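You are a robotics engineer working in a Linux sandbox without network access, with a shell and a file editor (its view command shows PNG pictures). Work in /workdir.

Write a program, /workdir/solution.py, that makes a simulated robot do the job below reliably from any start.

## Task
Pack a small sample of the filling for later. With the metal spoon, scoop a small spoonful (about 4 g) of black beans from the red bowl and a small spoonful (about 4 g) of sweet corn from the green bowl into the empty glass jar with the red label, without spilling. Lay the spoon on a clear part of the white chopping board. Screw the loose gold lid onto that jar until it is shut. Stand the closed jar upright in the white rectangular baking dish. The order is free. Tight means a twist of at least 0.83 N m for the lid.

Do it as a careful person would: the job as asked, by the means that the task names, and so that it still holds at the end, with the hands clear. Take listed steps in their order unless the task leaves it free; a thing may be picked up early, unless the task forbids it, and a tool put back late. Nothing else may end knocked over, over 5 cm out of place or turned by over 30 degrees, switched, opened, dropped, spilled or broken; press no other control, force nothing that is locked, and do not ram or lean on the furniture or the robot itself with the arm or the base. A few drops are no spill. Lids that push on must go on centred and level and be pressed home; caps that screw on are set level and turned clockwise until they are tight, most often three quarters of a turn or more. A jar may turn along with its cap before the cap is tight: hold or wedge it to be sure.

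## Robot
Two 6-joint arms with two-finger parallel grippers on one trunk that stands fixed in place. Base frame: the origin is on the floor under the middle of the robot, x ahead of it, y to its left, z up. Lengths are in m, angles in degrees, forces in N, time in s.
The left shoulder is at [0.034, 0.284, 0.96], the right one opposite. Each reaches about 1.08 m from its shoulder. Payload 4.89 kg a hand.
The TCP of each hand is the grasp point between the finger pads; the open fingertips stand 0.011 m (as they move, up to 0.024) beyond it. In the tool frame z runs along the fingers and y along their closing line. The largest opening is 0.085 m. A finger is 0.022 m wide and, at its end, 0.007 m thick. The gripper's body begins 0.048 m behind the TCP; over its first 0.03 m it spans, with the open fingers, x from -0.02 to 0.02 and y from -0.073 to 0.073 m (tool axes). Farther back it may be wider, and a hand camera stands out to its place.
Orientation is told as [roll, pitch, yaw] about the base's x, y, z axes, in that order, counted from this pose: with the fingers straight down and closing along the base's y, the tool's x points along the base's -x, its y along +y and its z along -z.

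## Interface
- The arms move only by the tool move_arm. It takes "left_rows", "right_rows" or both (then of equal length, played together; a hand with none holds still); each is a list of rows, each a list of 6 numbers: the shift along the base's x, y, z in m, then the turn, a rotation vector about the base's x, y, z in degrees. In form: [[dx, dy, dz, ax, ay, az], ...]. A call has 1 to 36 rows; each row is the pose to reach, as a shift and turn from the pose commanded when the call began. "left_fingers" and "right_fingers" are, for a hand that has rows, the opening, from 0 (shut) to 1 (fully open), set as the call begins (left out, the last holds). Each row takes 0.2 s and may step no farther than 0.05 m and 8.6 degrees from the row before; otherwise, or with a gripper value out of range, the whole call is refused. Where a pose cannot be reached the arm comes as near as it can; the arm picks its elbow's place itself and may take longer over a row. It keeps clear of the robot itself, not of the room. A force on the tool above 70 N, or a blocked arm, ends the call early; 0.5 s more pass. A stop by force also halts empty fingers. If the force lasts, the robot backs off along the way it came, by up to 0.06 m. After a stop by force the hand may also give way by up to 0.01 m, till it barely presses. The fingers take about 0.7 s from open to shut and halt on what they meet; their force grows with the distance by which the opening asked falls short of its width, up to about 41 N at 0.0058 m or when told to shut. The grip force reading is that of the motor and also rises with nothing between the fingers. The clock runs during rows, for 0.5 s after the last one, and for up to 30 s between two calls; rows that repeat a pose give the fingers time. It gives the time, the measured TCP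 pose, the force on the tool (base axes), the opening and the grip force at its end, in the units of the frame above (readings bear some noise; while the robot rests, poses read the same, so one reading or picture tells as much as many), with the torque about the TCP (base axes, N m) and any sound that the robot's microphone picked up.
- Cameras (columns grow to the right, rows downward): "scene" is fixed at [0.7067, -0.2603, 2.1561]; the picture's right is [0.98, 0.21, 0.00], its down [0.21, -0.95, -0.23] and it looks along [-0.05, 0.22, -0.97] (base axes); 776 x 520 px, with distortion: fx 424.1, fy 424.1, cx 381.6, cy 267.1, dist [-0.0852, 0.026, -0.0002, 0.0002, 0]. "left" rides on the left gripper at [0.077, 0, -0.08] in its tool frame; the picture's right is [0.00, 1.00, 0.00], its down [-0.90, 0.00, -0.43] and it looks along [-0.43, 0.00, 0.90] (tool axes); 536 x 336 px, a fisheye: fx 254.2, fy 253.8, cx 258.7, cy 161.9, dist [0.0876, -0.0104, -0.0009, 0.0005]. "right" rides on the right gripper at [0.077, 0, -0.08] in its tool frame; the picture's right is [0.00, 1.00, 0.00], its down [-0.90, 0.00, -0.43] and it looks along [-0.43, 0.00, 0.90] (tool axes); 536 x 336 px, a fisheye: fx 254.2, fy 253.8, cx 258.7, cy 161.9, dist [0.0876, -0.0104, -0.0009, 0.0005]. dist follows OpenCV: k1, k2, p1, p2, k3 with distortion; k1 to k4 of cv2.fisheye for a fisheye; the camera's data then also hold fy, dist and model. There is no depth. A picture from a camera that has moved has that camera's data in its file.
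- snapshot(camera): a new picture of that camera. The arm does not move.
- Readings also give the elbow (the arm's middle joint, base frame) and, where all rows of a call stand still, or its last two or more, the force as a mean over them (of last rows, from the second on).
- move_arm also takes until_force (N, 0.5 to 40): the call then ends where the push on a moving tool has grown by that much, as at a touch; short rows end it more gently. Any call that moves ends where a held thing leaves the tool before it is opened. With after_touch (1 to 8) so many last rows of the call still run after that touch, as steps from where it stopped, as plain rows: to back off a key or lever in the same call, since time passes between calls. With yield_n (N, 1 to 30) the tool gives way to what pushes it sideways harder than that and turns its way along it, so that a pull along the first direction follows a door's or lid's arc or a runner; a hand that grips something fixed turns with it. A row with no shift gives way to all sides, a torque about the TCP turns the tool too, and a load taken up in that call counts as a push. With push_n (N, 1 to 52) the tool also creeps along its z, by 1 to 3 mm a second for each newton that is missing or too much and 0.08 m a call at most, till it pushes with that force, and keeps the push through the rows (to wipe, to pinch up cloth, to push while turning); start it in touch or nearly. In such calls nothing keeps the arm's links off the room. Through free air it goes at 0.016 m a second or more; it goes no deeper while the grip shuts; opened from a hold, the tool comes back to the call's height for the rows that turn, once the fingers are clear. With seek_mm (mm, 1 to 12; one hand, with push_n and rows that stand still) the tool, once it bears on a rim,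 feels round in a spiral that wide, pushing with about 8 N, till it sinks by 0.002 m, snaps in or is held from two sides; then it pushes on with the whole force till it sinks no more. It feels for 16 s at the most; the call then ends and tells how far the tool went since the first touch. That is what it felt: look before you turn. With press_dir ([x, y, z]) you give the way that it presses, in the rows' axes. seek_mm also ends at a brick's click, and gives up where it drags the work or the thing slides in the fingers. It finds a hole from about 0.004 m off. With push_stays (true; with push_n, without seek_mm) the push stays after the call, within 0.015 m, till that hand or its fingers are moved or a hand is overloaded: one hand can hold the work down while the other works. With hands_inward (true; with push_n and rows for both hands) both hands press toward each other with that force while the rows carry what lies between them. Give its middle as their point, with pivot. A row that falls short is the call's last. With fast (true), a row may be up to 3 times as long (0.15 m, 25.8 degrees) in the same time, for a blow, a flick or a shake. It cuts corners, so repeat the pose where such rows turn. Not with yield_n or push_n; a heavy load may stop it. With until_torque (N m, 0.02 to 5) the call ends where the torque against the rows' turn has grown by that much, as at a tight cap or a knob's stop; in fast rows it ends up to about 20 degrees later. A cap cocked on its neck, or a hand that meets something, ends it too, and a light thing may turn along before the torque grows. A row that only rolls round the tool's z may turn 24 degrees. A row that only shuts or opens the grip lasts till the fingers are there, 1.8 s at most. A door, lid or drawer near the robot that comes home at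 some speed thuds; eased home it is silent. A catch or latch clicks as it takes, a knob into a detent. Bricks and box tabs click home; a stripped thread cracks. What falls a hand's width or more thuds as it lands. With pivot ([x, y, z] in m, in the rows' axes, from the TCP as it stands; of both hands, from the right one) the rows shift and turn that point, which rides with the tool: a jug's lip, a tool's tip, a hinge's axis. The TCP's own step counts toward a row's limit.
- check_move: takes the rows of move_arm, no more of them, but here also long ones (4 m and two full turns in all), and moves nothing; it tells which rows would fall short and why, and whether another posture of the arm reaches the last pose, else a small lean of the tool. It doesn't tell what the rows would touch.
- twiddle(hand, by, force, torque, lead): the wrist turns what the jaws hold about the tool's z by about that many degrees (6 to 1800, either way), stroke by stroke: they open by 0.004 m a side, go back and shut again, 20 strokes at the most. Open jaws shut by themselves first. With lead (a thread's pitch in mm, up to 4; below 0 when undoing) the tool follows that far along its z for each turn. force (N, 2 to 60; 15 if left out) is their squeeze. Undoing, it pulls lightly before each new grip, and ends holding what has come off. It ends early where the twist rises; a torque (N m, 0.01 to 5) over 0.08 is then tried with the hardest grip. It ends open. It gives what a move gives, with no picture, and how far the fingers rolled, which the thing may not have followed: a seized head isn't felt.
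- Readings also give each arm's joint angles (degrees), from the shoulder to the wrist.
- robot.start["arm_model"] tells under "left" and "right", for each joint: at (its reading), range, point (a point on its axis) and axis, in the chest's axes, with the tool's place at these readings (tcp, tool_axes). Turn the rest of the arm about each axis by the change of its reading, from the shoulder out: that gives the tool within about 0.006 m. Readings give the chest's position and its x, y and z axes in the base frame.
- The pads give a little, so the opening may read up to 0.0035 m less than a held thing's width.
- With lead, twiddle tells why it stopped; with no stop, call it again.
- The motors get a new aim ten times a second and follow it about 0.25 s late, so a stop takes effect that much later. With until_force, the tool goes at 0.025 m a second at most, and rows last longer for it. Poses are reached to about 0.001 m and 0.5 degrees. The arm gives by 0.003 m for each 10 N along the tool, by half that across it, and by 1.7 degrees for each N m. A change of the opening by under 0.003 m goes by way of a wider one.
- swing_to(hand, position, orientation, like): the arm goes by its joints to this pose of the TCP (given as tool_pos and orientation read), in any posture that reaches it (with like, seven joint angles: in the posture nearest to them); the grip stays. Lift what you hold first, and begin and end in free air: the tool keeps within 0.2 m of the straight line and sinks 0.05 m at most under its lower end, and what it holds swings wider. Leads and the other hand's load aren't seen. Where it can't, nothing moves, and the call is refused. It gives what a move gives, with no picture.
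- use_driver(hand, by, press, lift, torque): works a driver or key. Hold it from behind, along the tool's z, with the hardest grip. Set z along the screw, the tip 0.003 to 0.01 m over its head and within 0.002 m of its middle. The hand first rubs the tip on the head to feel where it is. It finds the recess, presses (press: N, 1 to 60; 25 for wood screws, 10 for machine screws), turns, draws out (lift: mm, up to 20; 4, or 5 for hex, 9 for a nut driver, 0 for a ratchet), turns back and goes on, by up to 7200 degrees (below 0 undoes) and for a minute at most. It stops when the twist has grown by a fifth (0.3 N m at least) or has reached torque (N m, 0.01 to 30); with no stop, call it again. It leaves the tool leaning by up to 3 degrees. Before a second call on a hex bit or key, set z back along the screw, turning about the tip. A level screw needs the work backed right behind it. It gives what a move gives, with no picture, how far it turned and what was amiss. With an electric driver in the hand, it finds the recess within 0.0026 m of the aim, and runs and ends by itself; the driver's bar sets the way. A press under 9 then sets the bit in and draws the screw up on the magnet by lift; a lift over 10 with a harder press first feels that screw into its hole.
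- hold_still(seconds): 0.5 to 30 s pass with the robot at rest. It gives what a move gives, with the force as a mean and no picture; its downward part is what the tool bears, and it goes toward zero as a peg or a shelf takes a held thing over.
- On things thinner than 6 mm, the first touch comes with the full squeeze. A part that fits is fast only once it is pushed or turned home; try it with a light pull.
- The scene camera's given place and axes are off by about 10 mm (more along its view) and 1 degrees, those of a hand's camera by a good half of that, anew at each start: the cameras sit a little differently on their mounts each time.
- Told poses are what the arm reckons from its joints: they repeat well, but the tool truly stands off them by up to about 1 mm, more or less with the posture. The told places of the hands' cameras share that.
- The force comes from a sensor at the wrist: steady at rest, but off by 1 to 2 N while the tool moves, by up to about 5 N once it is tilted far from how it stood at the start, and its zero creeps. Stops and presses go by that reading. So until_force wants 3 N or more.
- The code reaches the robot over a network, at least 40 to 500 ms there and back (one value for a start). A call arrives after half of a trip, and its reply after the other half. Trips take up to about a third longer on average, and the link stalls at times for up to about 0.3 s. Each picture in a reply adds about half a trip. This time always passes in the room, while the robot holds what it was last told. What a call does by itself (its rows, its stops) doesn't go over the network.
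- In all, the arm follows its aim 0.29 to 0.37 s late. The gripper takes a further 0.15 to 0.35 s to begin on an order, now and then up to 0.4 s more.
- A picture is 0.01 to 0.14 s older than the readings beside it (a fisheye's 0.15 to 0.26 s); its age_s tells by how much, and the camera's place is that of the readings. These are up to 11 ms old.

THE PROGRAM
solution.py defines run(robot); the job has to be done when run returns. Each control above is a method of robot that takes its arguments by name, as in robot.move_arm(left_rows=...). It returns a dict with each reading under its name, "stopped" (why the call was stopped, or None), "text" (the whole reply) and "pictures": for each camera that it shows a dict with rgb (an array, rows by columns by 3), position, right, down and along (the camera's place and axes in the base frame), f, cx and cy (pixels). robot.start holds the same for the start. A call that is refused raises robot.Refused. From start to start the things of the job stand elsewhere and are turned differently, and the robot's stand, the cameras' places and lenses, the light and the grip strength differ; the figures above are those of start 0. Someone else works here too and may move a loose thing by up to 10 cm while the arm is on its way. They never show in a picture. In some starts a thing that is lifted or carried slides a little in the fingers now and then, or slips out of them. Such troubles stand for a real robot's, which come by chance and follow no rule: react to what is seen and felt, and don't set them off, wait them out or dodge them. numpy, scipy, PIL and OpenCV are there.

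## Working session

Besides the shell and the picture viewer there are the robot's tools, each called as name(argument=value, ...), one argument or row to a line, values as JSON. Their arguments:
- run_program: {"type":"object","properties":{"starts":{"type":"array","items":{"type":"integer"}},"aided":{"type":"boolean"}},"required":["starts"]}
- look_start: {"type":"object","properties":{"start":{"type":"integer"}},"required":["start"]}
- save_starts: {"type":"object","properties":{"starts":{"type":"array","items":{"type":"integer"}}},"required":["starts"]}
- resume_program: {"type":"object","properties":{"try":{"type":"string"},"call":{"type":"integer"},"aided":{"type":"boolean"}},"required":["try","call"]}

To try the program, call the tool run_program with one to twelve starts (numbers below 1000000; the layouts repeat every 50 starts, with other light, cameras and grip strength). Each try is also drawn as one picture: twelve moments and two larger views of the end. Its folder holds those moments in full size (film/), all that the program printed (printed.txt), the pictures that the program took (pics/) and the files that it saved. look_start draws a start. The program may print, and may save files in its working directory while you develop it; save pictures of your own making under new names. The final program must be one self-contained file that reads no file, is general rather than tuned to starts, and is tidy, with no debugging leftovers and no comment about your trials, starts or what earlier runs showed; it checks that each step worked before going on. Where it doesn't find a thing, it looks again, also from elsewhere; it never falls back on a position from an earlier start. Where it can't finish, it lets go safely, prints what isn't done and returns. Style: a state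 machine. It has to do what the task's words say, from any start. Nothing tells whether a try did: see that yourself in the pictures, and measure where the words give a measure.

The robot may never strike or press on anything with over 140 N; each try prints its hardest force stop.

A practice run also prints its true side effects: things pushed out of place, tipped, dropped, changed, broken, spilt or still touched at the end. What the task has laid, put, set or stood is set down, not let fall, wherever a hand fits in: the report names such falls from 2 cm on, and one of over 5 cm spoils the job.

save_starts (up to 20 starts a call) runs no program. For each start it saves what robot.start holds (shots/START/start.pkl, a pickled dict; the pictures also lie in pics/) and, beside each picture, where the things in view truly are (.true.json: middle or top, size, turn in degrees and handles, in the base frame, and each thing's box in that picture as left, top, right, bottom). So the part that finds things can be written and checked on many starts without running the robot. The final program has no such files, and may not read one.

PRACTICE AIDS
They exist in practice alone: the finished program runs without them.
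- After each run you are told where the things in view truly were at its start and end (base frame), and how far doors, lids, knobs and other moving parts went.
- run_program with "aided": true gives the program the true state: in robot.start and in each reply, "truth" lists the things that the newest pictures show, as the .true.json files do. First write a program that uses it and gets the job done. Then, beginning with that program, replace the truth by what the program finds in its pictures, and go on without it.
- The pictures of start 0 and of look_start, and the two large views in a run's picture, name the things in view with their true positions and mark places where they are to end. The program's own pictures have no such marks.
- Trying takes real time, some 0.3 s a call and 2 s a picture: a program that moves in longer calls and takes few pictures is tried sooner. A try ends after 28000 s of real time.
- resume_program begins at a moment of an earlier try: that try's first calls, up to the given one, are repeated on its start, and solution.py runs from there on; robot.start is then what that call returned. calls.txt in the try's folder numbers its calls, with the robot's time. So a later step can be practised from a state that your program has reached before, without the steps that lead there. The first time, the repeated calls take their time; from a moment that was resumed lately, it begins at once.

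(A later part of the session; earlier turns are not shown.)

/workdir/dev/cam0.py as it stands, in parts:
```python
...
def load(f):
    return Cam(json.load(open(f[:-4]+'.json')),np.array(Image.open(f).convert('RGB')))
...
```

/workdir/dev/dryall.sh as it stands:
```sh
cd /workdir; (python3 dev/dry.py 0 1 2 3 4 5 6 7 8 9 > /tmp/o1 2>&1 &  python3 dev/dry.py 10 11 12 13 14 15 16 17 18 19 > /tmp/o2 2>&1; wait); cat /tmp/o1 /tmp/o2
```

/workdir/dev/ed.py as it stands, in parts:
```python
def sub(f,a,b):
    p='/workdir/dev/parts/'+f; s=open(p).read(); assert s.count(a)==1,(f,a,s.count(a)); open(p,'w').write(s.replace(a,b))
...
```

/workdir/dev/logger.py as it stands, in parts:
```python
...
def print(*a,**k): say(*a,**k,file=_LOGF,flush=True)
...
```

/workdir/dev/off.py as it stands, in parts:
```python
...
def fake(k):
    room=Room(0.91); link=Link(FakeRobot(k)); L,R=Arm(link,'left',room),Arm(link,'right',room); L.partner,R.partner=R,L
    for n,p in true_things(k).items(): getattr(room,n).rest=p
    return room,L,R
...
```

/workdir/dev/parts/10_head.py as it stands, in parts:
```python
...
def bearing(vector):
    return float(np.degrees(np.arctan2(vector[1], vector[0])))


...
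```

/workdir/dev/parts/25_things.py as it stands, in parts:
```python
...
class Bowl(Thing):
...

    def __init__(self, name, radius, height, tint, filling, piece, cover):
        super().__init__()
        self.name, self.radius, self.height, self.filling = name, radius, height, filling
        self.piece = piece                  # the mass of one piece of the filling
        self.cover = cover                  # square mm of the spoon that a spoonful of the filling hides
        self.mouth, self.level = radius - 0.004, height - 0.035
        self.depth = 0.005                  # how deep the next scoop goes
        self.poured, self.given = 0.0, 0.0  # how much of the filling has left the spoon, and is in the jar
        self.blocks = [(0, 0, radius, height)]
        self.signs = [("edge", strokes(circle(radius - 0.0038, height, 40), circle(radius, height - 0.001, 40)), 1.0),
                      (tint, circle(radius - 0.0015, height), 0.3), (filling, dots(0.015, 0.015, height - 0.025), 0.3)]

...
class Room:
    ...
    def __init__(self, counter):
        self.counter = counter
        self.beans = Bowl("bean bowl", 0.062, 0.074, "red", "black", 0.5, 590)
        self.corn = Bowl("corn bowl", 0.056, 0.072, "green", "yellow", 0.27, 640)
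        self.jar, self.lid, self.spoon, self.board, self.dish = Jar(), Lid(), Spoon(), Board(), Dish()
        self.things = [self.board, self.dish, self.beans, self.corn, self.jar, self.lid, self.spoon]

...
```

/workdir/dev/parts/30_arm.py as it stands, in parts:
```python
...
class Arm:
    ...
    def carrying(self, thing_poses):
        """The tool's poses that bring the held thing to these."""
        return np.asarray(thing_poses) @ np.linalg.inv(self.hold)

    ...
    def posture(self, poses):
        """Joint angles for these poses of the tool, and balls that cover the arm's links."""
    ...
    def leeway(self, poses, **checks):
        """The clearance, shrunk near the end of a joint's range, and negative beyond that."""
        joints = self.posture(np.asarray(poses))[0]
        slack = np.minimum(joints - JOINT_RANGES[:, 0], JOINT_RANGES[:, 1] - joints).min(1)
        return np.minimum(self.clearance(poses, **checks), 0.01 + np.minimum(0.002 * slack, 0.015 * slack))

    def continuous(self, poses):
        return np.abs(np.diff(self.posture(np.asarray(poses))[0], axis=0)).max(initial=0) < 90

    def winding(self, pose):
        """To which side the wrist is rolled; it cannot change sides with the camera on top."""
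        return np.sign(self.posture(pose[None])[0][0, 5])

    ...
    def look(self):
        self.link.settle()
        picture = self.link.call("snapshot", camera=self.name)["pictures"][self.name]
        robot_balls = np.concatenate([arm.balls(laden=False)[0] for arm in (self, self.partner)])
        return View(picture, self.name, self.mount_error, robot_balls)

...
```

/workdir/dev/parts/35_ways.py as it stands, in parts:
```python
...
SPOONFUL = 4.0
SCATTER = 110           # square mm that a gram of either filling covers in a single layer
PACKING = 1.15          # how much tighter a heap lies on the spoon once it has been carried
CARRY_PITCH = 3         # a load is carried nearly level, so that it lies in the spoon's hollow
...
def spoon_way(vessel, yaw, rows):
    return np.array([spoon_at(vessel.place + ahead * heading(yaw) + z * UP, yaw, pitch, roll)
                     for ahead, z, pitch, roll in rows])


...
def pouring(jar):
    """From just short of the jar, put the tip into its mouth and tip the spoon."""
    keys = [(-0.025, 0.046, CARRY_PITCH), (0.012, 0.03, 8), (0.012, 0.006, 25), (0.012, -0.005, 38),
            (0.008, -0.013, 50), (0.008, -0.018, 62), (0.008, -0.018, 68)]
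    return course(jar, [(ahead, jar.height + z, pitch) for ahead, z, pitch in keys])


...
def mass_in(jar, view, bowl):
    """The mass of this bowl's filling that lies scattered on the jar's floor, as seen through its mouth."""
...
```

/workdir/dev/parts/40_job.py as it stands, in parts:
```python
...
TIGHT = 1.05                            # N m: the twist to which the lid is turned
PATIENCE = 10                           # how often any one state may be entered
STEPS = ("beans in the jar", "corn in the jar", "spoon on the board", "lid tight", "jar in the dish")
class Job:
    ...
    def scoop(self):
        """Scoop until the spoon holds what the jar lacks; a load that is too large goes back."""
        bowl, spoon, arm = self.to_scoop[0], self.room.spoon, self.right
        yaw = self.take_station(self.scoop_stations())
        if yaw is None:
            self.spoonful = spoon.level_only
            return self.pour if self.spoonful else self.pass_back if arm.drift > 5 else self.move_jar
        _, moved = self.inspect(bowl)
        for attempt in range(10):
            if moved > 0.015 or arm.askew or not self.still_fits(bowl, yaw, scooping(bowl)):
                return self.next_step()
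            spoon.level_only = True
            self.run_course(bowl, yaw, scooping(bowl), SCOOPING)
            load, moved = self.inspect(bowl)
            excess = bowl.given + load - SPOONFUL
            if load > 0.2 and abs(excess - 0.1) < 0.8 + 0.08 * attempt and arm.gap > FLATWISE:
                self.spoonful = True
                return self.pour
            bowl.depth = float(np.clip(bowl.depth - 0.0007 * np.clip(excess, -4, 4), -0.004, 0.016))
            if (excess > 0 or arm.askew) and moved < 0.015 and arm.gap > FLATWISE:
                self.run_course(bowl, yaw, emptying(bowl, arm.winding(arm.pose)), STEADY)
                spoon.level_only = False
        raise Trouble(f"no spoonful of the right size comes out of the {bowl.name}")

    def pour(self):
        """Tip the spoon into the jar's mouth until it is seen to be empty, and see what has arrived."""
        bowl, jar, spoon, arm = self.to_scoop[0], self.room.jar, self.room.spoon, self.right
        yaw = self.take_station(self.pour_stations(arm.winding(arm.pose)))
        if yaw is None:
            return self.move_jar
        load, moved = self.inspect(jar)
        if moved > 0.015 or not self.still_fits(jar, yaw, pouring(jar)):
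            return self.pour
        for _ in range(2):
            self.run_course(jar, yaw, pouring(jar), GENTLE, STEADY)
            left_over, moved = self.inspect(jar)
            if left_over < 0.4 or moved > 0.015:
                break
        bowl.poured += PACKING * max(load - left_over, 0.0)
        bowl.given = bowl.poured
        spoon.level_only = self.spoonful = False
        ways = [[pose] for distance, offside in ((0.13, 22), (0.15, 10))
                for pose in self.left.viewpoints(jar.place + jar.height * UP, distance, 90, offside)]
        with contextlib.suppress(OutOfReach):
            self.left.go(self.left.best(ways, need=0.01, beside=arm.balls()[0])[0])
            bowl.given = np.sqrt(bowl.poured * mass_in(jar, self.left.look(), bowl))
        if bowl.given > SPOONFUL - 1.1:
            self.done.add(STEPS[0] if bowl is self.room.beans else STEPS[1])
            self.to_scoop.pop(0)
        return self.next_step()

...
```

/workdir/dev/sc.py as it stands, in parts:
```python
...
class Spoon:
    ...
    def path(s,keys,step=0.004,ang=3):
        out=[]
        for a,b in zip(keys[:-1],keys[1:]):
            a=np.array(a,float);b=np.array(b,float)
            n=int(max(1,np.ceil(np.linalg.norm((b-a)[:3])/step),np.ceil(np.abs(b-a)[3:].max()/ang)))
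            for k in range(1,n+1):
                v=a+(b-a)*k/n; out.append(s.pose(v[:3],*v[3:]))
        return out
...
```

```bash
cd /workdir; cat > /tmp/e7.py <<'EOF'
exec(open('/workdir/dev/ed.py').read())
sub('35_ways.py',"PACKING = 1.15 ","PACKING = 1.1  ")
f='25_things.py'
sub(f,"filling, piece, cover):","filling, piece, cover, trust):")
sub(f,"""of the filling hides
""","""of the filling hides
        self.trust = trust                  # the share that a look into the jar has in judging what is in there
""")
sub(f,'"black", 0.5, 590)','"black", 0.5, 480, 0.8)')
sub(f,'"yellow", 0.27, 640)','"yellow", 0.27, 545, 0.3)')
f='40_job.py'
sub(f,"""            bowl.given = np.sqrt(bowl.poured * mass_in(jar, self.left.look(), bowl))
        if bowl.given > SPOONFUL - 1.1:""","""            seen = np.clip(mass_in(jar, self.left.look(), bowl), bowl.poured / 2, 2 * bowl.poured)
            bowl.given += bowl.trust * (seen - bowl.poured)
        if bowl.given > SPOONFUL - 0.8:""")
sub(f,"abs(excess - 0.1) < 0.8 + 0.08 * attempt","abs(excess + 0.1) < 0.7 + 0.08 * attempt")
sub(f,"PATIENCE = 10 ","PATIENCE = 14 ")
EOF
python3 /tmp/e7.py; python3 dev/build.py; sh dev/dryall.sh 2>&1 | tail -5; grep -n "refit" runs/036_start211/log.txt | cut -c1-130; grep -nE "^==|locate jar|load" runs/036_start219/log.txt | cut -c1-130 | sed -n 8,50p
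```

```text
15 survey 117 | pick_spoo 27 | pass_spoo 48 | FAIL scoop: no spoonful of the right size comes out of the bean bowl injar 0
16 survey 115 | pick_spoo 43 | pass_spoo 66 | FAIL scoop: no spoonful of the right size comes out of the bean bowl injar 0
17 survey 117 | pick_spoo 46 | pass_spoo 69 | FAIL scoop: no spoonful of the right size comes out of the bean bowl injar 0
18 survey 117 | pick_spoo 41 | pass_spoo 63 | FAIL scoop: no spoonful of the right size comes out of the bean bowl injar 0
19 survey 118 | pick_spoo 24 | pass_spoo 46 | FAIL scoop: no spoonful of the right size comes out of the bean bowl injar 0
13:  74 refit roll -0 0.64 views [11, 12] shift [ 1.  -1.1 -1. ] turn [-0.  -0.  -1.2] 
15:  91 refit roll 0 0.93 views [13, 14] shift [ 1.  -0.3 -0. ] turn [ 0.2 -1.   0.8] 
19:  100 refit roll -0 0.97 views [15, 16] shift [ 0.1  0.1 -0.4] turn [-0.  -0.2  0.1] 
22:  116 refit roll 2 0.86 views [17, 18] shift [-1.6  0.2 -5.3] turn [ 1.6  4.1 -0.3] 
25:  132 refit roll 2 1.01 views [19, 20] shift [-1.9 -0.6 -5.2] turn [ 0.   1.7 -0.1] 
28:  148 refit roll 2 0.96 views [21, 22] shift [ 0. -0. -0.] turn [-0.   0.4 -0. ] 
31:  158 refit roll 0 0.93 views [23, 24] shift [ 0.3  0.1 -0.7] turn [-1.5  0.1 -0.3] 
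34:  167 refit roll 2 0.94 views [25, 26] shift [0.  0.1 1.7] turn [1.5 1.5 0.1] 
38:  175 refit roll 2 0.97 views [27, 28] shift [-2.   0.6  1.5] turn [-0.   1.4 -0.7] 
41:  186 refit roll 1 0.88 views [29, 30] shift [-2.6 -1.  -3. ] turn [-0.   0.1  0.6] 
47:  200 refit roll 6 0.92 views [32, 33] shift [-2.1  1.1 -5.9] turn [ 4.5  4.8 -0.8] 
49:  214 refit roll -0 0.72 views [34, 35] shift [-0.  -0.4 -2. ] turn [-0.  -0.4  0. ] 
51:  232 refit roll -6 0.93 views [36, 37] shift [-0.  -1.4  1.5] turn [-6.   0.4  0.3] 
54:  241 refit roll -2 0.94 views [38, 39] shift [-3.4  1.1 -6.9] turn [4.3 6.3 0.4] 
59:  258 refit roll 1 0.92 views [40, 41] shift [-0.   0.4 -0.6] turn [ 3.  -0.8 -0.4] 
61:  270 refit roll -0 0.64 views [42, 43] shift [ 0.2 -0.4  0.5] turn [0.  1.2 0.3] 
63:  286 refit roll -3 0.94 views [44, 45] shift [ 0.  -0.6 -0.6] turn [-3.  -1.7  0.2] 
66:  295 refit roll -3 0.99 views [46, 47] shift [ 0.5  0.3 -1.1] turn [-0.  0.  0.] 
70:  302 refit roll -2 0.93 views [48, 49] shift [-1.6  0.1 -1.6] turn [1.5 2.2 0. ] 
73:  314 refit roll -3 0.89 views [50, 51] shift [ 0.5 -0.3 -0. ] turn [-1.5 -0.3 -0.3] 
78:  324 refit roll -1 0.85 views [53, 54] shift [ 0.5  0.6 -0.6] turn [ 1.5 -0.8  0.5] 
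81:  333 refit roll -2 0.95 views [55, 56] shift [-1.1  0.  -3.4] turn [-0.   3.1 -0. ] 
84:  350 refit roll -3 0.92 views [57, 58] shift [ 0.  -0.4  0. ] turn [-1.5  0.4 -0.3] 
87:  358 refit roll -3 0.98 views [59, 60] shift [-0.   0.3 -0. ] turn [ 0.  -0.3 -0. ] 
90:  367 refit roll 0 0.89 views [61, 62] shift [-6.9  0.4 -7. ] turn [3.  3.4 0.3] 
93:  376 refit roll -0 0.89 views [63, 64] shift [ 0.5  0.3 -0.5] turn [-0.  -0.3  0. ] 
97:  390 refit roll -0 0.88 views [65, 66] shift [-0.3 -0.3  0.6] turn [-0.   0.2 -0.2] 
100:  401 refit roll 5 0.77 views [67, 68] shift [-3.7  1.  -0. ] turn [ 4.5  2.7 -0.6] 
107:  423 refit roll 1 1.20 views [71, 72] shift [ 2.6 -1.2 -3.4] turn [-3.  -1.8  0.9] 
24:load bean bowl black depth 0.0056 -> 3.78 g (568)
25:== pour t=126 call=44
27:  135 locate jar True views [19, 20] best 0.83 rest 0.83 0.83 0.25 [0.7322 0.047 ] 0  lie [0]
28:load jar black depth 0.0056 -> 2.90 g (476)
30:  149 locate jar True views [21, 22] best 0.83 rest 0.83 0.83 0.20 [0.7322 0.0468] 0  lie [0]
31:load jar black depth 0.0056 -> 0.00 g (0)
32:load IN JAR black 2.82 g
33:== scoop t=155 call=55
36:load corn bowl yellow depth 0.0050 -> 0.00 g (0)
39:load corn bowl yellow depth 0.0050 -> 4.41 g (683)
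40:== pour t=173 call=63
42:  189 locate jar True views [28, 29] best 0.79 rest 0.79 0.79 0.17 [0.7317 0.0468] 0  lie [0]
43:load jar yellow depth 0.0050 -> 3.25 g (557)
44:== pour t=189 call=68
45:== move_jar t=189 call=68
49:  236 locate jar True views [32] best 1.08 rest 1.08 1.08 0.43 [ 0.7005 -0.001 ] 0  lie [0]
50:== pour t=236 call=84
52:  254 locate jar True views [33, 34] best 0.87 rest 0.87 0.87 0.56 [0.701  0.0005] 0  lie [0]
53:load jar yellow depth 0.0050 -> 4.57 g (699)
55:  267 locate jar True views [35, 36] best 0.87 rest 0.87 0.87 0.50 [0.701  0.0008] 0  lie [0]
56:load jar yellow depth 0.0050 -> 0.00 g (0)
57:load IN JAR yellow 3.58 g
58:== lay_spoon t=273 call=96
63:== hold_jar t=309 call=111
66:== pick_lid t=328 call=117
68:== set_lid t=343 call=123
76:== tighten t=370 call=131
79:== grip_jar t=407 call=140
83:== carry_jar t=432 call=150
86:  472 locate jar True views [50] best 1.19 rest 1.19 1.06 0.63 [0.9275 0.1881] 0  lie [0]
```

```bash
cd /workdir; cat dev/dry_stubs.py; sed -n 38,50p runs/036_start219/log.txt | cut -c1-200
```

```text
class _V:
    def sample(s,points):
        rgb=np.full(points.shape,200.0); rgb[(np.abs(points[...,0]-0.965)<0.05)&(np.abs(points[...,1]+0.27)<0.095)]=0; rgb[points[...,1]>-0.105]=0
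        return rgb,np.ones(points.shape[:2],bool)
Arm.look=lambda self:_V()
Dry.twiddle=lambda s,**a: dict({**s.r,'fingers rolled':109},text='the twist at the wrist rose to the torque asked for',stopped='the twist at the wrist rose to the torque asked for')
_mv=Dry.move_arm
Dry.move_arm=lambda s,**a: dict(_mv(s,**a),text='')
_print=print
def print(*a,**k):
    if isinstance(a[0],int): _print(*a,**k)
  173 locate corn bowl True views [26, 27] best 1.20 rest 1.20 1.20 0.25 [ 0.7298 -0.184 ] 0  lie [0]
load corn bowl yellow depth 0.0050 -> 4.41 g (683)
== pour t=173 call=63
  189 refit roll 2 1.00 views [28, 29] shift [-0.5 -0.5  0.2] turn [-1.5 -0.4 -0.8] 
  189 locate jar True views [28, 29] best 0.79 rest 0.79 0.79 0.17 [0.7317 0.0468] 0  lie [0]
load jar yellow depth 0.0050 -> 3.25 g (557)
== pour t=189 call=68
== move_jar t=189 call=68
  208 own view 30 0.90 off [3. 0. 0.] 
  211 own view 31 0.91 off [0.  0.  1.5] 
  226 stop [move_arm] stopped in row 11 (left hand): the force on the tool changed by as muc L [0.7007 0.004  0.9993] [ 0.3 -1.2  0.8] R [ 0.39   -0.4803  1.2394] [ 2.4 -0.5  0.4]
  236 locate jar True views [32] best 1.08 rest 1.08 1.08 0.43 [ 0.7005 -0.001 ] 0  lie [0]
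== pour t=236 call=84
```

```bash
cd /workdir; grep -n "load_on\|mass_in\|SEEN" dev/dry.py | cut -c1-260; grep -n "CHECK" runs/036_start219/log.txt | cut -c1-400; cat > /tmp/t.py <<'EOF'
import sys; sys.path.insert(0,'/workdir/dev')
exec(open('/workdir/dev/off.py').read())
log=pickle.load(open('/workdir/runs/036_start219/log.pkl','rb'))
ev=[e for e in log['events'] if e['state']=='pour']; e=ev[2]
room,L,R=fake(19); room.counter=e['counter']
for t,r in zip(room.things,e['rest']): t.rest=r
R.hold=e['arms'][1][2]; R.held=room.spoon; room.spoon.carrier=R
v=log['views'][28]; P=v['right']['pose']; print('drift',R.drift, R.posture(P[None])[0])
for yaw in range(-90,181,10):
    way=R.carrying(spoon_way(room.jar,yaw,pouring(room.jar)[::2])); J=R.posture(way)[0]
    lw=R.leeway(way,ignore=(room.jar,),gap=0.012).min()
    if lw>-0.1: print(yaw,round(lw,4),R.continuous(way),R.winding(way[0]),J.min(0).round(),J.max(0).round())
print(bearing((P@R.hold)[:3,0]))
EOF
python3 /tmp/t.py
```

```text
21:    rb=Dry(k); job=Job(rb); T=true_things(k); job.room.counter=0.91; JOB[:]=[job]; SEEN[0]=0
35:    print(k,' | '.join(out),'injar',len(SEENJ),flush=True); SEENJ.clear(); return job
38:SEEN=[0]
39:def load_on(p,v,f):
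41:        SEEN[0]+=1
42:        if SEEN[0]%2==0: return 0
44:def mass_in(*a): SEENJ.append(1); return 4.0
45:SEENJ=[]
18:  CHECK every row is in reach ['stopped', 'text', 'every row is in reach', 'pictures']
drift 2.954433279845059 [[  1.3459   4.584  125.5995 188.7948  48.3164 154.7286]]
30 -0.0419 True 1.0 [ 21.   4.  14.  61.  83. 174.] [ 26.  45. 127. 197.  91. 175.]
40 -0.0163 True 1.0 [ 10.   3.  15.  62.  64. 161.] [ 25.  44. 128. 194.  91. 166.]
50 -0.0227 True 1.0 [  1.   4.  15.  62.  47. 148.] [ 24.  45. 125. 187.  90. 155.]
60 -0.0641 True 1.0 [ -5.   7.  12.  60.  35. 135.] [ 23.  46. 119. 173.  90. 142.]
49.51165999638223
```

```bash
cd /workdir; sed -n 39,44p dev/dry.py; sed -i '43s/.*/    return 490 if f=="black" else 550/' dev/dry.py; sed -n 39,44p dev/dry.py; sh dev/dryall.sh 2>&1 | cut -c1-60,150-260 | tail -20
```

```text
def load_on(p,v,f):
    if JOB[0].link.robot.state=='pour':
        SEEN[0]+=1
        if SEEN[0]%2==0: return 0
    return 620
def mass_in(*a): SEENJ.append(1); return 4.0
def load_on(p,v,f):
    if JOB[0].link.robot.state=='pour':
        SEEN[0]+=1
        if SEEN[0]%2==0: return 0
    return 490 if f=="black" else 550
def mass_in(*a): SEENJ.append(1); return 4.0
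0 survey 116 | pick_spoo 25 | pass_spoo 51 | scoop 67 | pourn 45 | grip_jar 68 | carry_jar 135 injar 2
1 survey 116 | pick_spoo 39 | pass_spoo 61 | scoop 60 | pourn 46 | grip_jar 65 | carry_jar 140 injar 2
2 survey 117 | pick_spoo 53 | pass_spoo 82 | scoop 62 | pourn 48 | grip_jar 65 | carry_jar 128 injar 2
3 survey 118 | pick_spoo 57 | pass_spoo 80 | scoop 77 | pourn 48 | grip_jar 66 | carry_jar 155 injar 2
4 survey 117 | pick_spoo 28 | pass_spoo 52 | scoop 80 | pourn 46 | grip_jar 56 | carry_jar 131 injar 2
5 survey 117 | pick_spoo 26 | pass_spoo 50 | scoop 63 | pourn 48 | grip_jar 63 | carry_jar 119 injar 2
6 survey 115 | pick_spoo 42 | pass_spoo 65 | scoop 63 | pourn 51 | grip_jar 67 | carry_jar 159 injar 2
7 survey 114 | pick_spoo 31 | pass_spoo 53 | scoop 69 | pourn 42 | grip_jar 69 | carry_jar 151 injar 2
8 survey 113 | pick_spoo 25 | pass_spoo 46 | scoop 129 | poughten 46 | grip_jar 69 | carry_jar 150 injar 2
9 survey 116 | pick_spoo 43 | pass_spoo 66 | scoop 69 | pourn 49 | grip_jar 66 | carry_jar 145 injar 2
10 survey 113 | pick_spoo 57 | pass_spoo 81 | scoop 69 | pou_lid 28 | set_lid 79 | tighten 49 | grip_jar 64 | carry_jar 130 injar 2
11 survey 115 | pick_spoo 26 | pass_spoo 46 | scoop 61 | pouen 48 | grip_jar 64 | carry_jar 155 injar 2
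12 survey 116 | pick_spoo 46 | pass_spoo 68 | scoop 67 | pouen 45 | grip_jar 65 | carry_jar 125 injar 2
13 survey 120 | pick_spoo 26 | pass_spoo 48 | scoop 70 | pouen 46 | grip_jar 63 | carry_jar 132 injar 2
14 survey 112 | pick_spoo 29 | pass_spoo 51 | scoop 63 | pouen 44 | grip_jar 67 | carry_jar 144 injar 2
15 survey 117 | pick_spoo 27 | pass_spoo 48 | scoop 67 | pouen 48 | grip_jar 65 | carry_jar 150 injar 2
16 survey 115 | pick_spoo 43 | pass_spoo 66 | scoop 63 | pouen 46 | grip_jar 62 | carry_jar 124 injar 2
17 survey 117 | pick_spoo 46 | pass_spoo 69 | scoop 64 | pouen 42 | grip_jar 59 | carry_jar 141 injar 2
18 survey 117 | pick_spoo 41 | pass_spoo 63 | scoop 65 | pouen 48 | grip_jar 63 | carry_jar 126 injar 2
19 survey 118 | pick_spoo 24 | pass_spoo 46 | scoop 66 | pou_lid 28 | set_lid 81 | tighten 48 | grip_jar 56 | carry_jar 129 injar 2
```

run_program(
  starts=[200,202,203,205,206,208,209,210,212,213,215,217],
)

```text
start 200: the program ran to its end; ended at 672 s after 247 calls; force stops 0; side effects: none; picture: runs/037_start200/film.png
truly, at the start (base frame, m): spoon middle [0.528, 0.421, 0.919], turned 85.0 degrees; bean bowl middle [0.582, 0.153, 0.947], turned -169.0 degrees; sauce jar middle [0.566, 0.024, 0.989], turned 94.0 degrees; corn bowl middle [0.667, -0.171, 0.946], turned 27.0 degrees; chopping board top [0.96, -0.27, 0.919], turned -88.0 degrees; dish top [0.941, 0.169, 0.916], turned 78.0 degrees; lid middle [0.6, -0.3, 0.917], turned -90.0 degrees
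truly, at the end (base frame, m): spoon middle [0.883, -0.229, 0.928], turned 77.0 degrees; bean bowl middle [0.582, 0.153, 0.947], turned -169.0 degrees; sauce jar middle [0.919, 0.174, 0.995], turned 114.0 degrees; corn bowl middle [0.667, -0.171, 0.946], turned 27.0 degrees; chopping board top [0.96, -0.27, 0.919], turned -88.0 degrees; lid middle [0.919, 0.174, 1.07], turned 110.0 degrees; baking dish middle [0.941, 0.169, 0.94], turned 78.0 degrees; jalapeno piece middle [0.987, -0.19, 0.923], turned -90.0 degrees; jalapeno piece middle [0.963, -0.246, 0.929], turned 175.0 degrees; jalapeno piece middle [0.949, -0.257, 0.926], turned -100.0 degrees; jalapeno piece middle [0.959, -0.251, 0.924], turned -92.0 degrees; jalapeno piece middle [0.936, -0.264, 0.927], turned -91.0 degrees; jalapeno piece middle [0.954, -0.26, 0.922], turned -91.0 degrees; chopping board middle [0.96, -0.25, 0.914], turned -88.0 degrees; jalapeno piece middle [0.964, -0.258, 0.922], turned -90.0 degrees; jalapeno piece middle [0.963, -0.264, 0.926], turned -95.0 degrees
truly, parts that move: top drawer unit drawer slides from 0 (shut) to 475 (open) mm: 0 at the start, 0 to 0 on the way, 0 at the end; second drawer unit drawer slides from 0 (shut) to 475 (open) mm: 0 at the start, 0 to 0 on the way, 0 at the end; dial turns from 0 (shut) to 355 (open) degrees: 0 at the start, 0 to 0 on the way, 0 at the end
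['beans in the jar', 'corn in the jar', 'jar in the dish', 'lid tight', 'spoon on the board']

start 202: the program ran to its end; ended at 567 s after 213 calls; force stops 0; side effects: none; picture: runs/037_start202/film.png
truly, at the start (base frame, m): spoon middle [0.518, 0.526, 0.919], turned -25.0 degrees; bean bowl middle [0.499, 0.377, 0.947], turned -96.0 degrees; sauce jar middle [0.636, 0.082, 0.989], turned 81.0 degrees; corn bowl middle [0.658, -0.103, 0.946], turned -93.0 degrees; chopping board top [0.91, -0.22, 0.919], turned -88.0 degrees; dish top [0.904, 0.23, 0.916], turned 169.0 degrees; lid middle [0.55, -0.25, 0.917], turned -90.0 degrees
truly, at the end (base frame, m): spoon middle [0.834, -0.182, 0.928], turned 76.0 degrees; bean bowl middle [0.499, 0.377, 0.947], turned -96.0 degrees; sauce jar middle [0.91, 0.249, 0.995], turned 3.0 degrees; corn bowl middle [0.658, -0.103, 0.946], turned -93.0 degrees; chopping board top [0.91, -0.22, 0.919], turned -88.0 degrees; dish top [0.904, 0.23, 0.916], turned 169.0 degrees; lid middle [0.91, 0.249, 1.07], turned 11.0 degrees; baking dish middle [0.904, 0.23, 0.94], turned 169.0 degrees; jalapeno piece middle [0.937, -0.14, 0.923], turned -90.0 degrees; jalapeno piece middle [0.922, -0.157, 0.922], turned -92.0 degrees; jalapeno piece middle [0.9, -0.178, 0.928], turned -99.0 degrees; jalapeno piece middle [0.908, -0.171, 0.922], turned -89.0 degrees; jalapeno piece middle [0.937, -0.159, 0.924], turned -90.0 degrees; jalapeno piece middle [0.908, -0.181, 0.927], turned -87.0 degrees; jalapeno piece middle [0.895, -0.181, 0.922], turned -94.0 degrees; jalapeno piece middle [0.924, -0.176, 0.929], turned -86.0 degrees
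truly, parts that move: gas range front left knob turns from 0 (shut) to 160 (open) degrees: 0 at the start, 0 to 0 on the way, 0 at the end; dial turns from 0 (shut) to 355 (open) degrees: 0 at the start, 0 to 0 on the way, 0 at the end
['beans in the jar', 'corn in the jar', 'jar in the dish', 'lid tight', 'spoon on the board']

start 203: the program ran to its end; ended at 382 s after 148 calls; force stops 0; side effects: none; picture: runs/037_start203/film.png
truly, at the start (base frame, m): spoon middle [0.573, 0.405, 0.919], turned 3.0 degrees; bean bowl middle [0.551, 0.199, 0.947], turned 18.0 degrees; sauce jar middle [0.576, 0.054, 0.989], turned 47.0 degrees; corn bowl middle [0.674, -0.201, 0.946], turned 29.0 degrees; chopping board top [0.91, -0.27, 0.919], turned -88.0 degrees; dish top [0.944, 0.211, 0.916], turned -158.0 degrees; lid middle [0.55, -0.3, 0.917], turned -90.0 degrees
truly, at the end (base frame, m): spoon middle [0.833, -0.229, 0.928], turned 77.0 degrees; bean bowl middle [0.551, 0.199, 0.947], turned 18.0 degrees; sauce jar middle [0.935, 0.229, 0.995], turned -8.0 degrees; corn bowl middle [0.674, -0.201, 0.946], turned 29.0 degrees; chopping board top [0.91, -0.27, 0.919], turned -88.0 degrees; dish top [0.944, 0.211, 0.916], turned -158.0 degrees
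truly, parts that move: top drawer unit drawer slides from 0 (shut) to 475 (open) mm: 0 at the start, 0 to 0 on the way, 0 at the end; dial turns from 0 (shut) to 355 (open) degrees: 0 at the start, 0 to 0 on the way, 0 at the end
['beans in the jar', 'corn in the jar', 'jar in the dish', 'lid tight', 'spoon on the board']

start 205: the program ran to its end; ended at 442 s after 167 calls; force stops 0; side effects: none; picture: runs/037_start205/film.png
truly, at the start (base frame, m): spoon middle [0.637, 0.455, 0.919], turned 77.0 degrees; bean bowl middle [0.512, 0.343, 0.947], turned 96.0 degrees; sauce jar middle [0.702, 0.042, 0.989], turned -40.0 degrees; corn bowl middle [0.557, -0.143, 0.946], turned -174.0 degrees; chopping board top [0.91, -0.27, 0.919], turned -88.0 degrees; dish top [0.931, 0.178, 0.916], turned -80.0 degrees
truly, at the end (base frame, m): spoon middle [0.833, -0.225, 0.928], turned 77.0 degrees; bean bowl middle [0.512, 0.343, 0.947], turned 96.0 degrees; sauce jar middle [0.911, 0.175, 0.995], turned -36.0 degrees; corn bowl middle [0.557, -0.143, 0.946], turned -174.0 degrees; chopping board top [0.91, -0.27, 0.919], turned -88.0 degrees; lid middle [0.911, 0.175, 1.07], turned 94.0 degrees; baking dish middle [0.931, 0.178, 0.94], turned -80.0 degrees; jalapeno piece middle [0.937, -0.19, 0.923], turned -90.0 degrees; chopping board middle [0.91, -0.25, 0.914], turned -88.0 degrees; jalapeno piece middle [0.92, -0.292, 0.923], turned -75.0 degrees; jalapeno piece middle [0.912, -0.3, 0.928], turned -75.0 degrees; jalapeno piece middle [0.906, -0.304, 0.926], turned -106.0 degrees; jalapeno piece middle [0.883, -0.315, 0.932], turned -87.0 degrees; jalapeno piece middle [0.89, -0.312, 0.928], turned -96.0 degrees; jalapeno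 piece middle [0.898, -0.31, 0.923], turned -90.0 degrees; jalapeno piece middle [0.905, -0.312, 0.927], turned -79.0 degrees
truly, parts that move: top drawer unit drawer slides from 0 (shut) to 475 (open) mm: 0 at the start, 0 to 0 on the way, 0 at the end; dial turns from 0 (shut) to 355 (open) degrees: 0 at the start, 0 to 0 on the way, 0 at the end
['beans in the jar', 'corn in the jar', 'jar in the dish', 'lid tight', 'spoon on the board']

start 206: the program ran to its end; ended at 514 s after 187 calls; force stops 0; side effects: none; picture: runs/037_start206/film.png
truly, at the start (base frame, m): spoon middle [0.49, 0.508, 0.919], turned -98.0 degrees; bean bowl middle [0.63, 0.125, 0.947], turned 178.0 degrees; sauce jar middle [0.478, 0.172, 0.989], turned 178.0 degrees; corn bowl middle [0.625, -0.083, 0.946], turned 65.0 degrees; chopping board top [0.91, -0.22, 0.919], turned -88.0 degrees; dish top [0.924, 0.213, 0.916], turned -152.0 degrees; lid middle [0.55, -0.25, 0.917], turned -90.0 degrees
truly, at the end (base frame, m): spoon middle [0.829, -0.179, 0.928], turned 77.0 degrees; bean bowl middle [0.63, 0.125, 0.947], turned 178.0 degrees; sauce jar middle [0.913, 0.237, 0.995], turned -146.0 degrees; corn bowl middle [0.624, -0.084, 0.946], turned 68.0 degrees; chopping board top [0.91, -0.22, 0.919], turned -88.0 degrees; dish top [0.924, 0.213, 0.916], turned -152.0 degrees; lid middle [0.913, 0.237, 1.071], turned 127.0 degrees; baking dish middle [0.924, 0.213, 0.94], turned -152.0 degrees; jalapeno piece middle [0.937, -0.14, 0.923], turned -90.0 degrees; jalapeno piece middle [0.922, -0.157, 0.922], turned -92.0 degrees; jalapeno piece middle [0.937, -0.159, 0.924], turned -90.0 degrees; jalapeno piece middle [0.924, -0.176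, 0.929], turned -86.0 degrees; jalapeno piece middle [0.918, -0.173, 0.923], turned -90.0 degrees; jalapeno piece middle [0.927, -0.17, 0.922], turned -90.0 degrees; jalapeno piece middle [0.916, -0.187, 0.925], turned -112.0 degrees; jalapeno piece middle [0.913, -0.196, 0.929], turned 175.0 degrees
truly, parts that move: top drawer unit drawer slides from 0 (shut) to 475 (open) mm: 0 at the start, 0 to 0 on the way, 0 at the end; gas range front left knob turns from 0 (shut) to 160 (open) degrees: 0 at the start, 0 to 0 on the way, 0 at the end; dial turns from 0 (shut) to 355 (open) degrees: 0 at the start, 0 to 0 on the way, 0 at the end
['beans in the jar', 'corn in the jar', 'jar in the dish', 'lid tight', 'spoon on the board']

start 208: the program ran to its end; ended at 536 s after 208 calls; force stops 0; side effects: none; picture: runs/037_start208/film.png
truly, at the start (base frame, m): spoon middle [0.612, 0.396, 0.919], turned 83.0 degrees; bean bowl middle [0.476, 0.431, 0.947], turned 141.0 degrees; sauce jar middle [0.438, -0.142, 0.989], turned 100.0 degrees; corn bowl middle [0.596, -0.052, 0.946], turned -107.0 degrees; chopping board top [0.86, -0.22, 0.919], turned -88.0 degrees; dish top [0.86, 0.218, 0.916], turned 163.0 degrees; lid middle [0.5, -0.25, 0.917], turned -90.0 degrees
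truly, at the end (base frame, m): spoon middle [0.782, -0.193, 0.928], turned 77.0 degrees; bean bowl middle [0.476, 0.431, 0.947], turned 141.0 degrees; sauce jar middle [0.863, 0.234, 0.995], turned 14.0 degrees; corn bowl middle [0.596, -0.052, 0.946], turned -107.0 degrees; chopping board top [0.86, -0.22, 0.919], turned -88.0 degrees; dish top [0.86, 0.218, 0.916], turned 163.0 degrees; lid middle [0.863, 0.234, 1.07], turned 4.0 degrees; jalapeno piece middle [0.887, -0.14, 0.923], turned -90.0 degrees; jalapeno piece middle [0.887, -0.159, 0.924], turned -90.0 degrees; baking dish middle [0.86, 0.218, 0.94], turned 163.0 degrees; jalapeno piece middle [0.845, -0.199, 0.922], turned -90.0 degrees; jalapeno piece middle [0.833, -0.204, 0.922], turned -88.0 degrees; jalapeno piece middle [0.844, -0.208, 0.925], turned -76.0 degrees; jalapeno piece middle [0.836, -0.214, 0.927], turned -91.0 degrees; chopping board middle [0.86, -0.2, 0.914], turned -88.0 degrees; jalapeno piece middle [0.837, -0.221, 0.922], turned -89.0 degrees
truly, parts that move: gas range front left knob turns from 0 (shut) to 160 (open) degrees: 0 at the start, 0 to 0 on the way, 0 at the end; top drawer unit drawer slides from 0 (shut) to 475 (open) mm: 0 at the start, 0 to 0 on the way, 0 at the end; second drawer unit drawer slides from 0 (shut) to 475 (open) mm: 0 at the start, 0 to 0 on the way, 0 at the end; dial turns from 0 (shut) to 355 (open) degrees: 0 at the start, 0 to 0 on the way, 0 at the end
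['beans in the jar', 'corn in the jar', 'jar in the dish', 'lid tight', 'spoon on the board']

start 209: the program ran to its end; ended at 494 s after 193 calls; force stops 0; side effects: none; picture: runs/037_start209/film.png
truly, at the start (base frame, m): spoon middle [0.626, 0.415, 0.919], turned -90.0 degrees; bean bowl middle [0.66, 0.162, 0.947], turned -5.0 degrees; sauce jar middle [0.507, 0.096, 0.989], turned 3.0 degrees; corn bowl middle [0.62, -0.062, 0.946], turned -1.0 degrees; chopping board top [0.91, -0.22, 0.919], turned -88.0 degrees; dish top [0.926, 0.265, 0.916], turned -65.0 degrees; lid middle [0.55, -0.25, 0.917], turned -90.0 degrees
truly, at the end (base frame, m): spoon middle [0.833, -0.193, 0.928], turned 77.0 degrees; bean bowl middle [0.66, 0.162, 0.947], turned -5.0 degrees; sauce jar middle [0.913, 0.259, 0.995], turned 5.0 degrees; corn bowl middle [0.62, -0.062, 0.946], turned -1.0 degrees; chopping board top [0.91, -0.22, 0.919], turned -88.0 degrees; lid middle [0.913, 0.259, 1.07], turned 91.0 degrees; baking dish middle [0.926, 0.265, 0.94], turned -65.0 degrees; jalapeno piece middle [0.937, -0.14, 0.923], turned -90.0 degrees; jalapeno piece middle [0.924, -0.176, 0.929], turned -86.0 degrees; jalapeno piece middle [0.916, -0.186, 0.925], turned -112.0 degrees; jalapeno piece middle [0.913, -0.196, 0.929], turned 175.0 degrees; jalapeno piece middle [0.926, -0.191, 0.927], turned -91.0 degrees; jalapeno piece middle [0.928, -0.194, 0.932], turned -86.0 degrees; jalapeno piece middle [0.909, -0.201, 0.924], turned -92.0 degrees; jalapeno piece middle [0.899, -0.207, 0.926], turned -100.0 degrees; jalapeno piece middle [0.894, -0.208, 0.925], turned -76.0 degrees
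truly, parts that move: top drawer unit drawer slides from 0 (shut) to 475 (open) mm: 0 at the start, 0 to 0 on the way, 0 at the end; second drawer unit drawer slides from 0 (shut) to 475 (open) mm: 0 at the start, 0 to 0 on the way, 0 at the end; gas range front left knob turns from 0 (shut) to 160 (open) degrees: 0 at the start, 0 to 0 on the way, 0 at the end; dial turns from 0 (shut) to 355 (open) degrees: 0 at the start, 0 to 0 on the way, 0 at the end
['beans in the jar', 'corn in the jar', 'jar in the dish', 'lid tight', 'spoon on the board']

start 210: the program ran to its end; ended at 568 s after 214 calls; force stops 0; side effects: none; picture: runs/037_start210/film.png
truly, at the start (base frame, m): spoon middle [0.657, 0.524, 0.919], turned -5.0 degrees; bean bowl middle [0.595, 0.359, 0.947], turned 6.0 degrees; sauce jar middle [0.646, 0.152, 0.989], turned 171.0 degrees; corn bowl middle [0.697, -0.122, 0.946], turned 11.0 degrees; chopping board top [0.96, -0.27, 0.919], turned -88.0 degrees; dish top [0.949, 0.213, 0.916], turned 66.0 degrees; lid middle [0.6, -0.3, 0.917], turned -90.0 degrees
truly, at the end (base frame, m): spoon middle [0.881, -0.229, 0.928], turned 78.0 degrees; bean bowl middle [0.595, 0.359, 0.947], turned 6.0 degrees; sauce jar middle [0.929, 0.222, 0.995], turned 139.0 degrees; corn bowl middle [0.697, -0.122, 0.946], turned 11.0 degrees; chopping board top [0.96, -0.27, 0.919], turned -88.0 degrees; lid middle [0.929, 0.222, 1.07], turned 59.0 degrees; baking dish middle [0.949, 0.213, 0.94], turned 66.0 degrees; jalapeno piece middle [0.987, -0.19, 0.923], turned -90.0 degrees; jalapeno piece middle [0.95, -0.228, 0.928], turned -99.0 degrees; jalapeno piece middle [0.958, -0.221, 0.922], turned -89.0 degrees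; jalapeno piece middle [0.945, -0.231, 0.922], turned -94.0 degrees; jalapeno piece middle [0.949, -0.241, 0.926], turned -68.0 degrees; jalapeno piece middle [0.946, -0.249, 0.922], turned -90.0 degrees; jalapeno piece middle [0.933, -0.254, 0.922], turned -88.0 degrees; jalapeno piece middle [0.944, -0.258, 0.925], turned -76.0 degrees; jalapeno piece middle [0.949, -0.257, 0.926], turned -100.0 degrees
truly, parts that move: top drawer unit drawer slides from 0 (shut) to 475 (open) mm: 0 at the start, 0 to 0 on the way, 0 at the end; dial turns from 0 (shut) to 355 (open) degrees: 0 at the start, 0 to 0 on the way, 0 at the end
['beans in the jar', 'corn in the jar', 'jar in the dish', 'lid tight', 'spoon on the board']

start 212: the program ran to its end; ended at 586 s after 196 calls; force stops 0; side effects: none; picture: runs/037_start212/film.png
truly, at the start (base frame, m): spoon middle [0.554, 0.508, 0.919], turned -72.0 degrees; bean bowl middle [0.629, 0.311, 0.947], turned -85.0 degrees; sauce jar middle [0.554, 0.035, 0.989], turned -101.0 degrees; corn bowl middle [0.648, -0.135, 0.946], turned 56.0 degrees; chopping board top [0.91, -0.27, 0.919], turned -88.0 degrees; dish top [0.825, 0.285, 0.916], turned -90.0 degrees; lid middle [0.55, -0.3, 0.917], turned -90.0 degrees
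truly, at the end (base frame, m): spoon middle [0.827, -0.234, 0.928], turned 77.0 degrees; bean bowl middle [0.629, 0.311, 0.947], turned -85.0 degrees; sauce jar middle [0.804, 0.245, 0.995], turned -81.0 degrees; corn bowl middle [0.648, -0.135, 0.946], turned 56.0 degrees; chopping board top [0.91, -0.27, 0.919], turned -88.0 degrees; dish top [0.825, 0.285, 0.916], turned -90.0 degrees; lid middle [0.804, 0.245, 1.071], turned 104.0 degrees; baking dish middle [0.825, 0.285, 0.94], turned -90.0 degrees; jalapeno piece middle [0.937, -0.19, 0.923], turned -90.0 degrees; chopping board middle [0.91, -0.25, 0.914], turned -88.0 degrees; lid middle [1.235, -0.015, 1.004], turned -102.0 degrees
truly, parts that move: top drawer unit drawer slides from 0 (shut) to 475 (open) mm: 0 at the start, 0 to 0 on the way, 0 at the end; second drawer unit drawer slides from 0 (shut) to 475 (open) mm: 0 at the start, 0 to 0 on the way, 0 at the end; dial turns from 0 (shut) to 355 (open) degrees: 0 at the start, 0 to 0 on the way, 0 at the end
['beans in the jar', 'corn in the jar', 'jar in the dish', 'lid tight', 'spoon on the board']

start 213: the program ran to its end; ended at 729 s after 254 calls; force stops 0; side effects: none; picture: runs/037_start213/film.png
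truly, at the start (base frame, m): spoon middle [0.638, 0.454, 0.919], turned 85.0 degrees; bean bowl middle [0.683, 0.143, 0.947], turned -111.0 degrees; sauce jar middle [0.614, -0.008, 0.989], turned 179.0 degrees; corn bowl middle [0.678, -0.24, 0.946], turned -2.0 degrees; chopping board top [0.96, -0.32, 0.919], turned -88.0 degrees; dish top [0.89, 0.174, 0.916], turned -87.0 degrees
truly, at the end (base frame, m): spoon middle [0.88, -0.279, 0.928], turned 77.0 degrees; bean bowl middle [0.683, 0.143, 0.947], turned -111.0 degrees; sauce jar middle [0.868, 0.212, 0.995], turned 164.0 degrees; corn bowl middle [0.678, -0.24, 0.946], turned -2.0 degrees; chopping board top [0.96, -0.32, 0.919], turned -88.0 degrees; dish top [0.89, 0.174, 0.916], turned -87.0 degrees; lid middle [0.868, 0.212, 1.07], turned 75.0 degrees; baking dish middle [0.89, 0.174, 0.94], turned -87.0 degrees; jalapeno piece middle [0.987, -0.24, 0.923], turned -90.0 degrees; chopping board middle [0.96, -0.3, 0.914], turned -88.0 degrees; jalapeno piece middle [1.047, -0.345, 0.922], turned -91.0 degrees; jalapeno piece middle [1.001, -0.374, 0.921], turned -91.0 degrees
truly, parts that move: top drawer unit drawer slides from 0 (shut) to 475 (open) mm: 0 at the start, 0 to 0 on the way, 0 at the end; dial turns from 0 (shut) to 355 (open) degrees: 0 at the start, 0 to 0 on the way, 0 at the end
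['beans in the jar', 'corn in the jar', 'jar in the dish', 'lid tight', 'spoon on the board']

start 215: the program ran to its end; ended at 816 s after 315 calls; force stops 0; side effects: none; picture: runs/037_start215/film.png
truly, at the start (base frame, m): spoon middle [0.541, 0.529, 0.919], turned 106.0 degrees; bean bowl middle [0.596, 0.196, 0.947], turned 0.0 degrees; sauce jar middle [0.516, 0.043, 0.989], turned 69.0 degrees; corn bowl middle [0.599, -0.112, 0.946], turned 82.0 degrees; chopping board top [0.91, -0.27, 0.919], turned -88.0 degrees; dish top [0.95, 0.144, 0.916], turned -152.0 degrees; lid middle [0.55, -0.3, 0.917], turned -90.0 degrees
truly, at the end (base frame, m): spoon middle [0.824, -0.241, 0.928], turned 84.0 degrees; bean bowl middle [0.596, 0.196, 0.947], turned 0.0 degrees; sauce jar middle [0.943, 0.161, 0.995], turned 25.0 degrees; corn bowl middle [0.599, -0.112, 0.946], turned 82.0 degrees; chopping board top [0.91, -0.27, 0.919], turned -88.0 degrees; dish top [0.95, 0.144, 0.916], turned -152.0 degrees; lid middle [0.943, 0.161, 1.071], turned 48.0 degrees; jalapeno piece middle [0.937, -0.19, 0.923], turned -90.0 degrees; baking dish middle [0.95, 0.144, 0.94], turned -152.0 degrees; jalapeno piece middle [0.929, -0.257, 0.926], turned -74.0 degrees; chopping board middle [0.91, -0.25, 0.914], turned -88.0 degrees; jalapeno piece middle [0.927, -0.266, 0.927], turned -91.0 degrees; jalapeno piece middle [0.912, -0.271, 0.928], turned -99.0 degrees; jalapeno piece middle [0.937, -0.259, 0.922], turned -88.0 degrees; jalapeno piece middle [0.946, -0.256, 0.922], turned -90.0 degrees; jalapeno piece middle [0.918, -0.278, 0.927], turned -95.0 degrees
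truly, parts that move: kitchen scale tare button slides from 0 (shut) to 2 (open) mm: -0 at the start, -0 to -0 on the way, -0 at the end; top drawer unit drawer slides from 0 (shut) to 475 (open) mm: 0 at the start, 0 to 0 on the way, 0 at the end; second drawer unit drawer slides from 0 (shut) to 475 (open) mm: 0 at the start, 0 to 0 on the way, 0 at the end; dial turns from 0 (shut) to 355 (open) degrees: 0 at the start, 0 to 0 on the way, 0 at the end
['beans in the jar', 'corn in the jar', 'jar in the dish', 'lid tight', 'spoon on the board']

start 217: the program ran to its end; ended at 412 s after 167 calls; force stops 0; side effects: none; picture: runs/037_start217/film.png
truly, at the start (base frame, m): spoon middle [0.555, 0.416, 0.919], turned -65.0 degrees; bean bowl middle [0.533, 0.121, 0.947], turned -75.0 degrees; sauce jar middle [0.613, -0.234, 0.989], turned 4.0 degrees; corn bowl middle [0.582, -0.114, 0.946], turned 96.0 degrees; chopping board top [0.86, -0.27, 0.919], turned -88.0 degrees; dish top [0.821, 0.186, 0.916], turned -19.0 degrees; lid middle [0.5, -0.3, 0.917], turned -90.0 degrees
truly, at the end (base frame, m): spoon middle [0.781, -0.23, 0.928], turned 78.0 degrees; bean bowl middle [0.533, 0.121, 0.947], turned -75.0 degrees; sauce jar middle [0.865, 0.192, 0.995], turned -75.0 degrees; corn bowl middle [0.582, -0.114, 0.946], turned 96.0 degrees; chopping board top [0.86, -0.27, 0.919], turned -88.0 degrees; dish top [0.821, 0.186, 0.916], turned -19.0 degrees; lid middle [0.865, 0.192, 1.07], turned 10.0 degrees; baking dish middle [0.821, 0.186, 0.94], turned -19.0 degrees; jalapeno piece middle [0.887, -0.19, 0.923], turned -90.0 degrees; jalapeno piece middle [0.878, -0.203, 0.921], turned -82.0 degrees; jalapeno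 piece middle [0.872, -0.207, 0.922], turned -92.0 degrees; jalapeno piece middle [0.85, -0.228, 0.928], turned -99.0 degrees; jalapeno piece middle [0.858, -0.221, 0.922], turned -89.0 degrees; jalapeno piece middle [0.887, -0.209, 0.924], turned -90.0 degrees; jalapeno piece middle [0.858, -0.231, 0.927], turned -87.0 degrees; jalapeno piece middle [0.874, -0.226, 0.929], turned -86.0 degrees
truly, parts that move: dial turns from 0 (shut) to 355 (open) degrees: 0 at the start, 0 to 0 on the way, 0 at the end
['beans in the jar', 'corn in the jar', 'jar in the dish', 'lid tight', 'spoon on the board']
```

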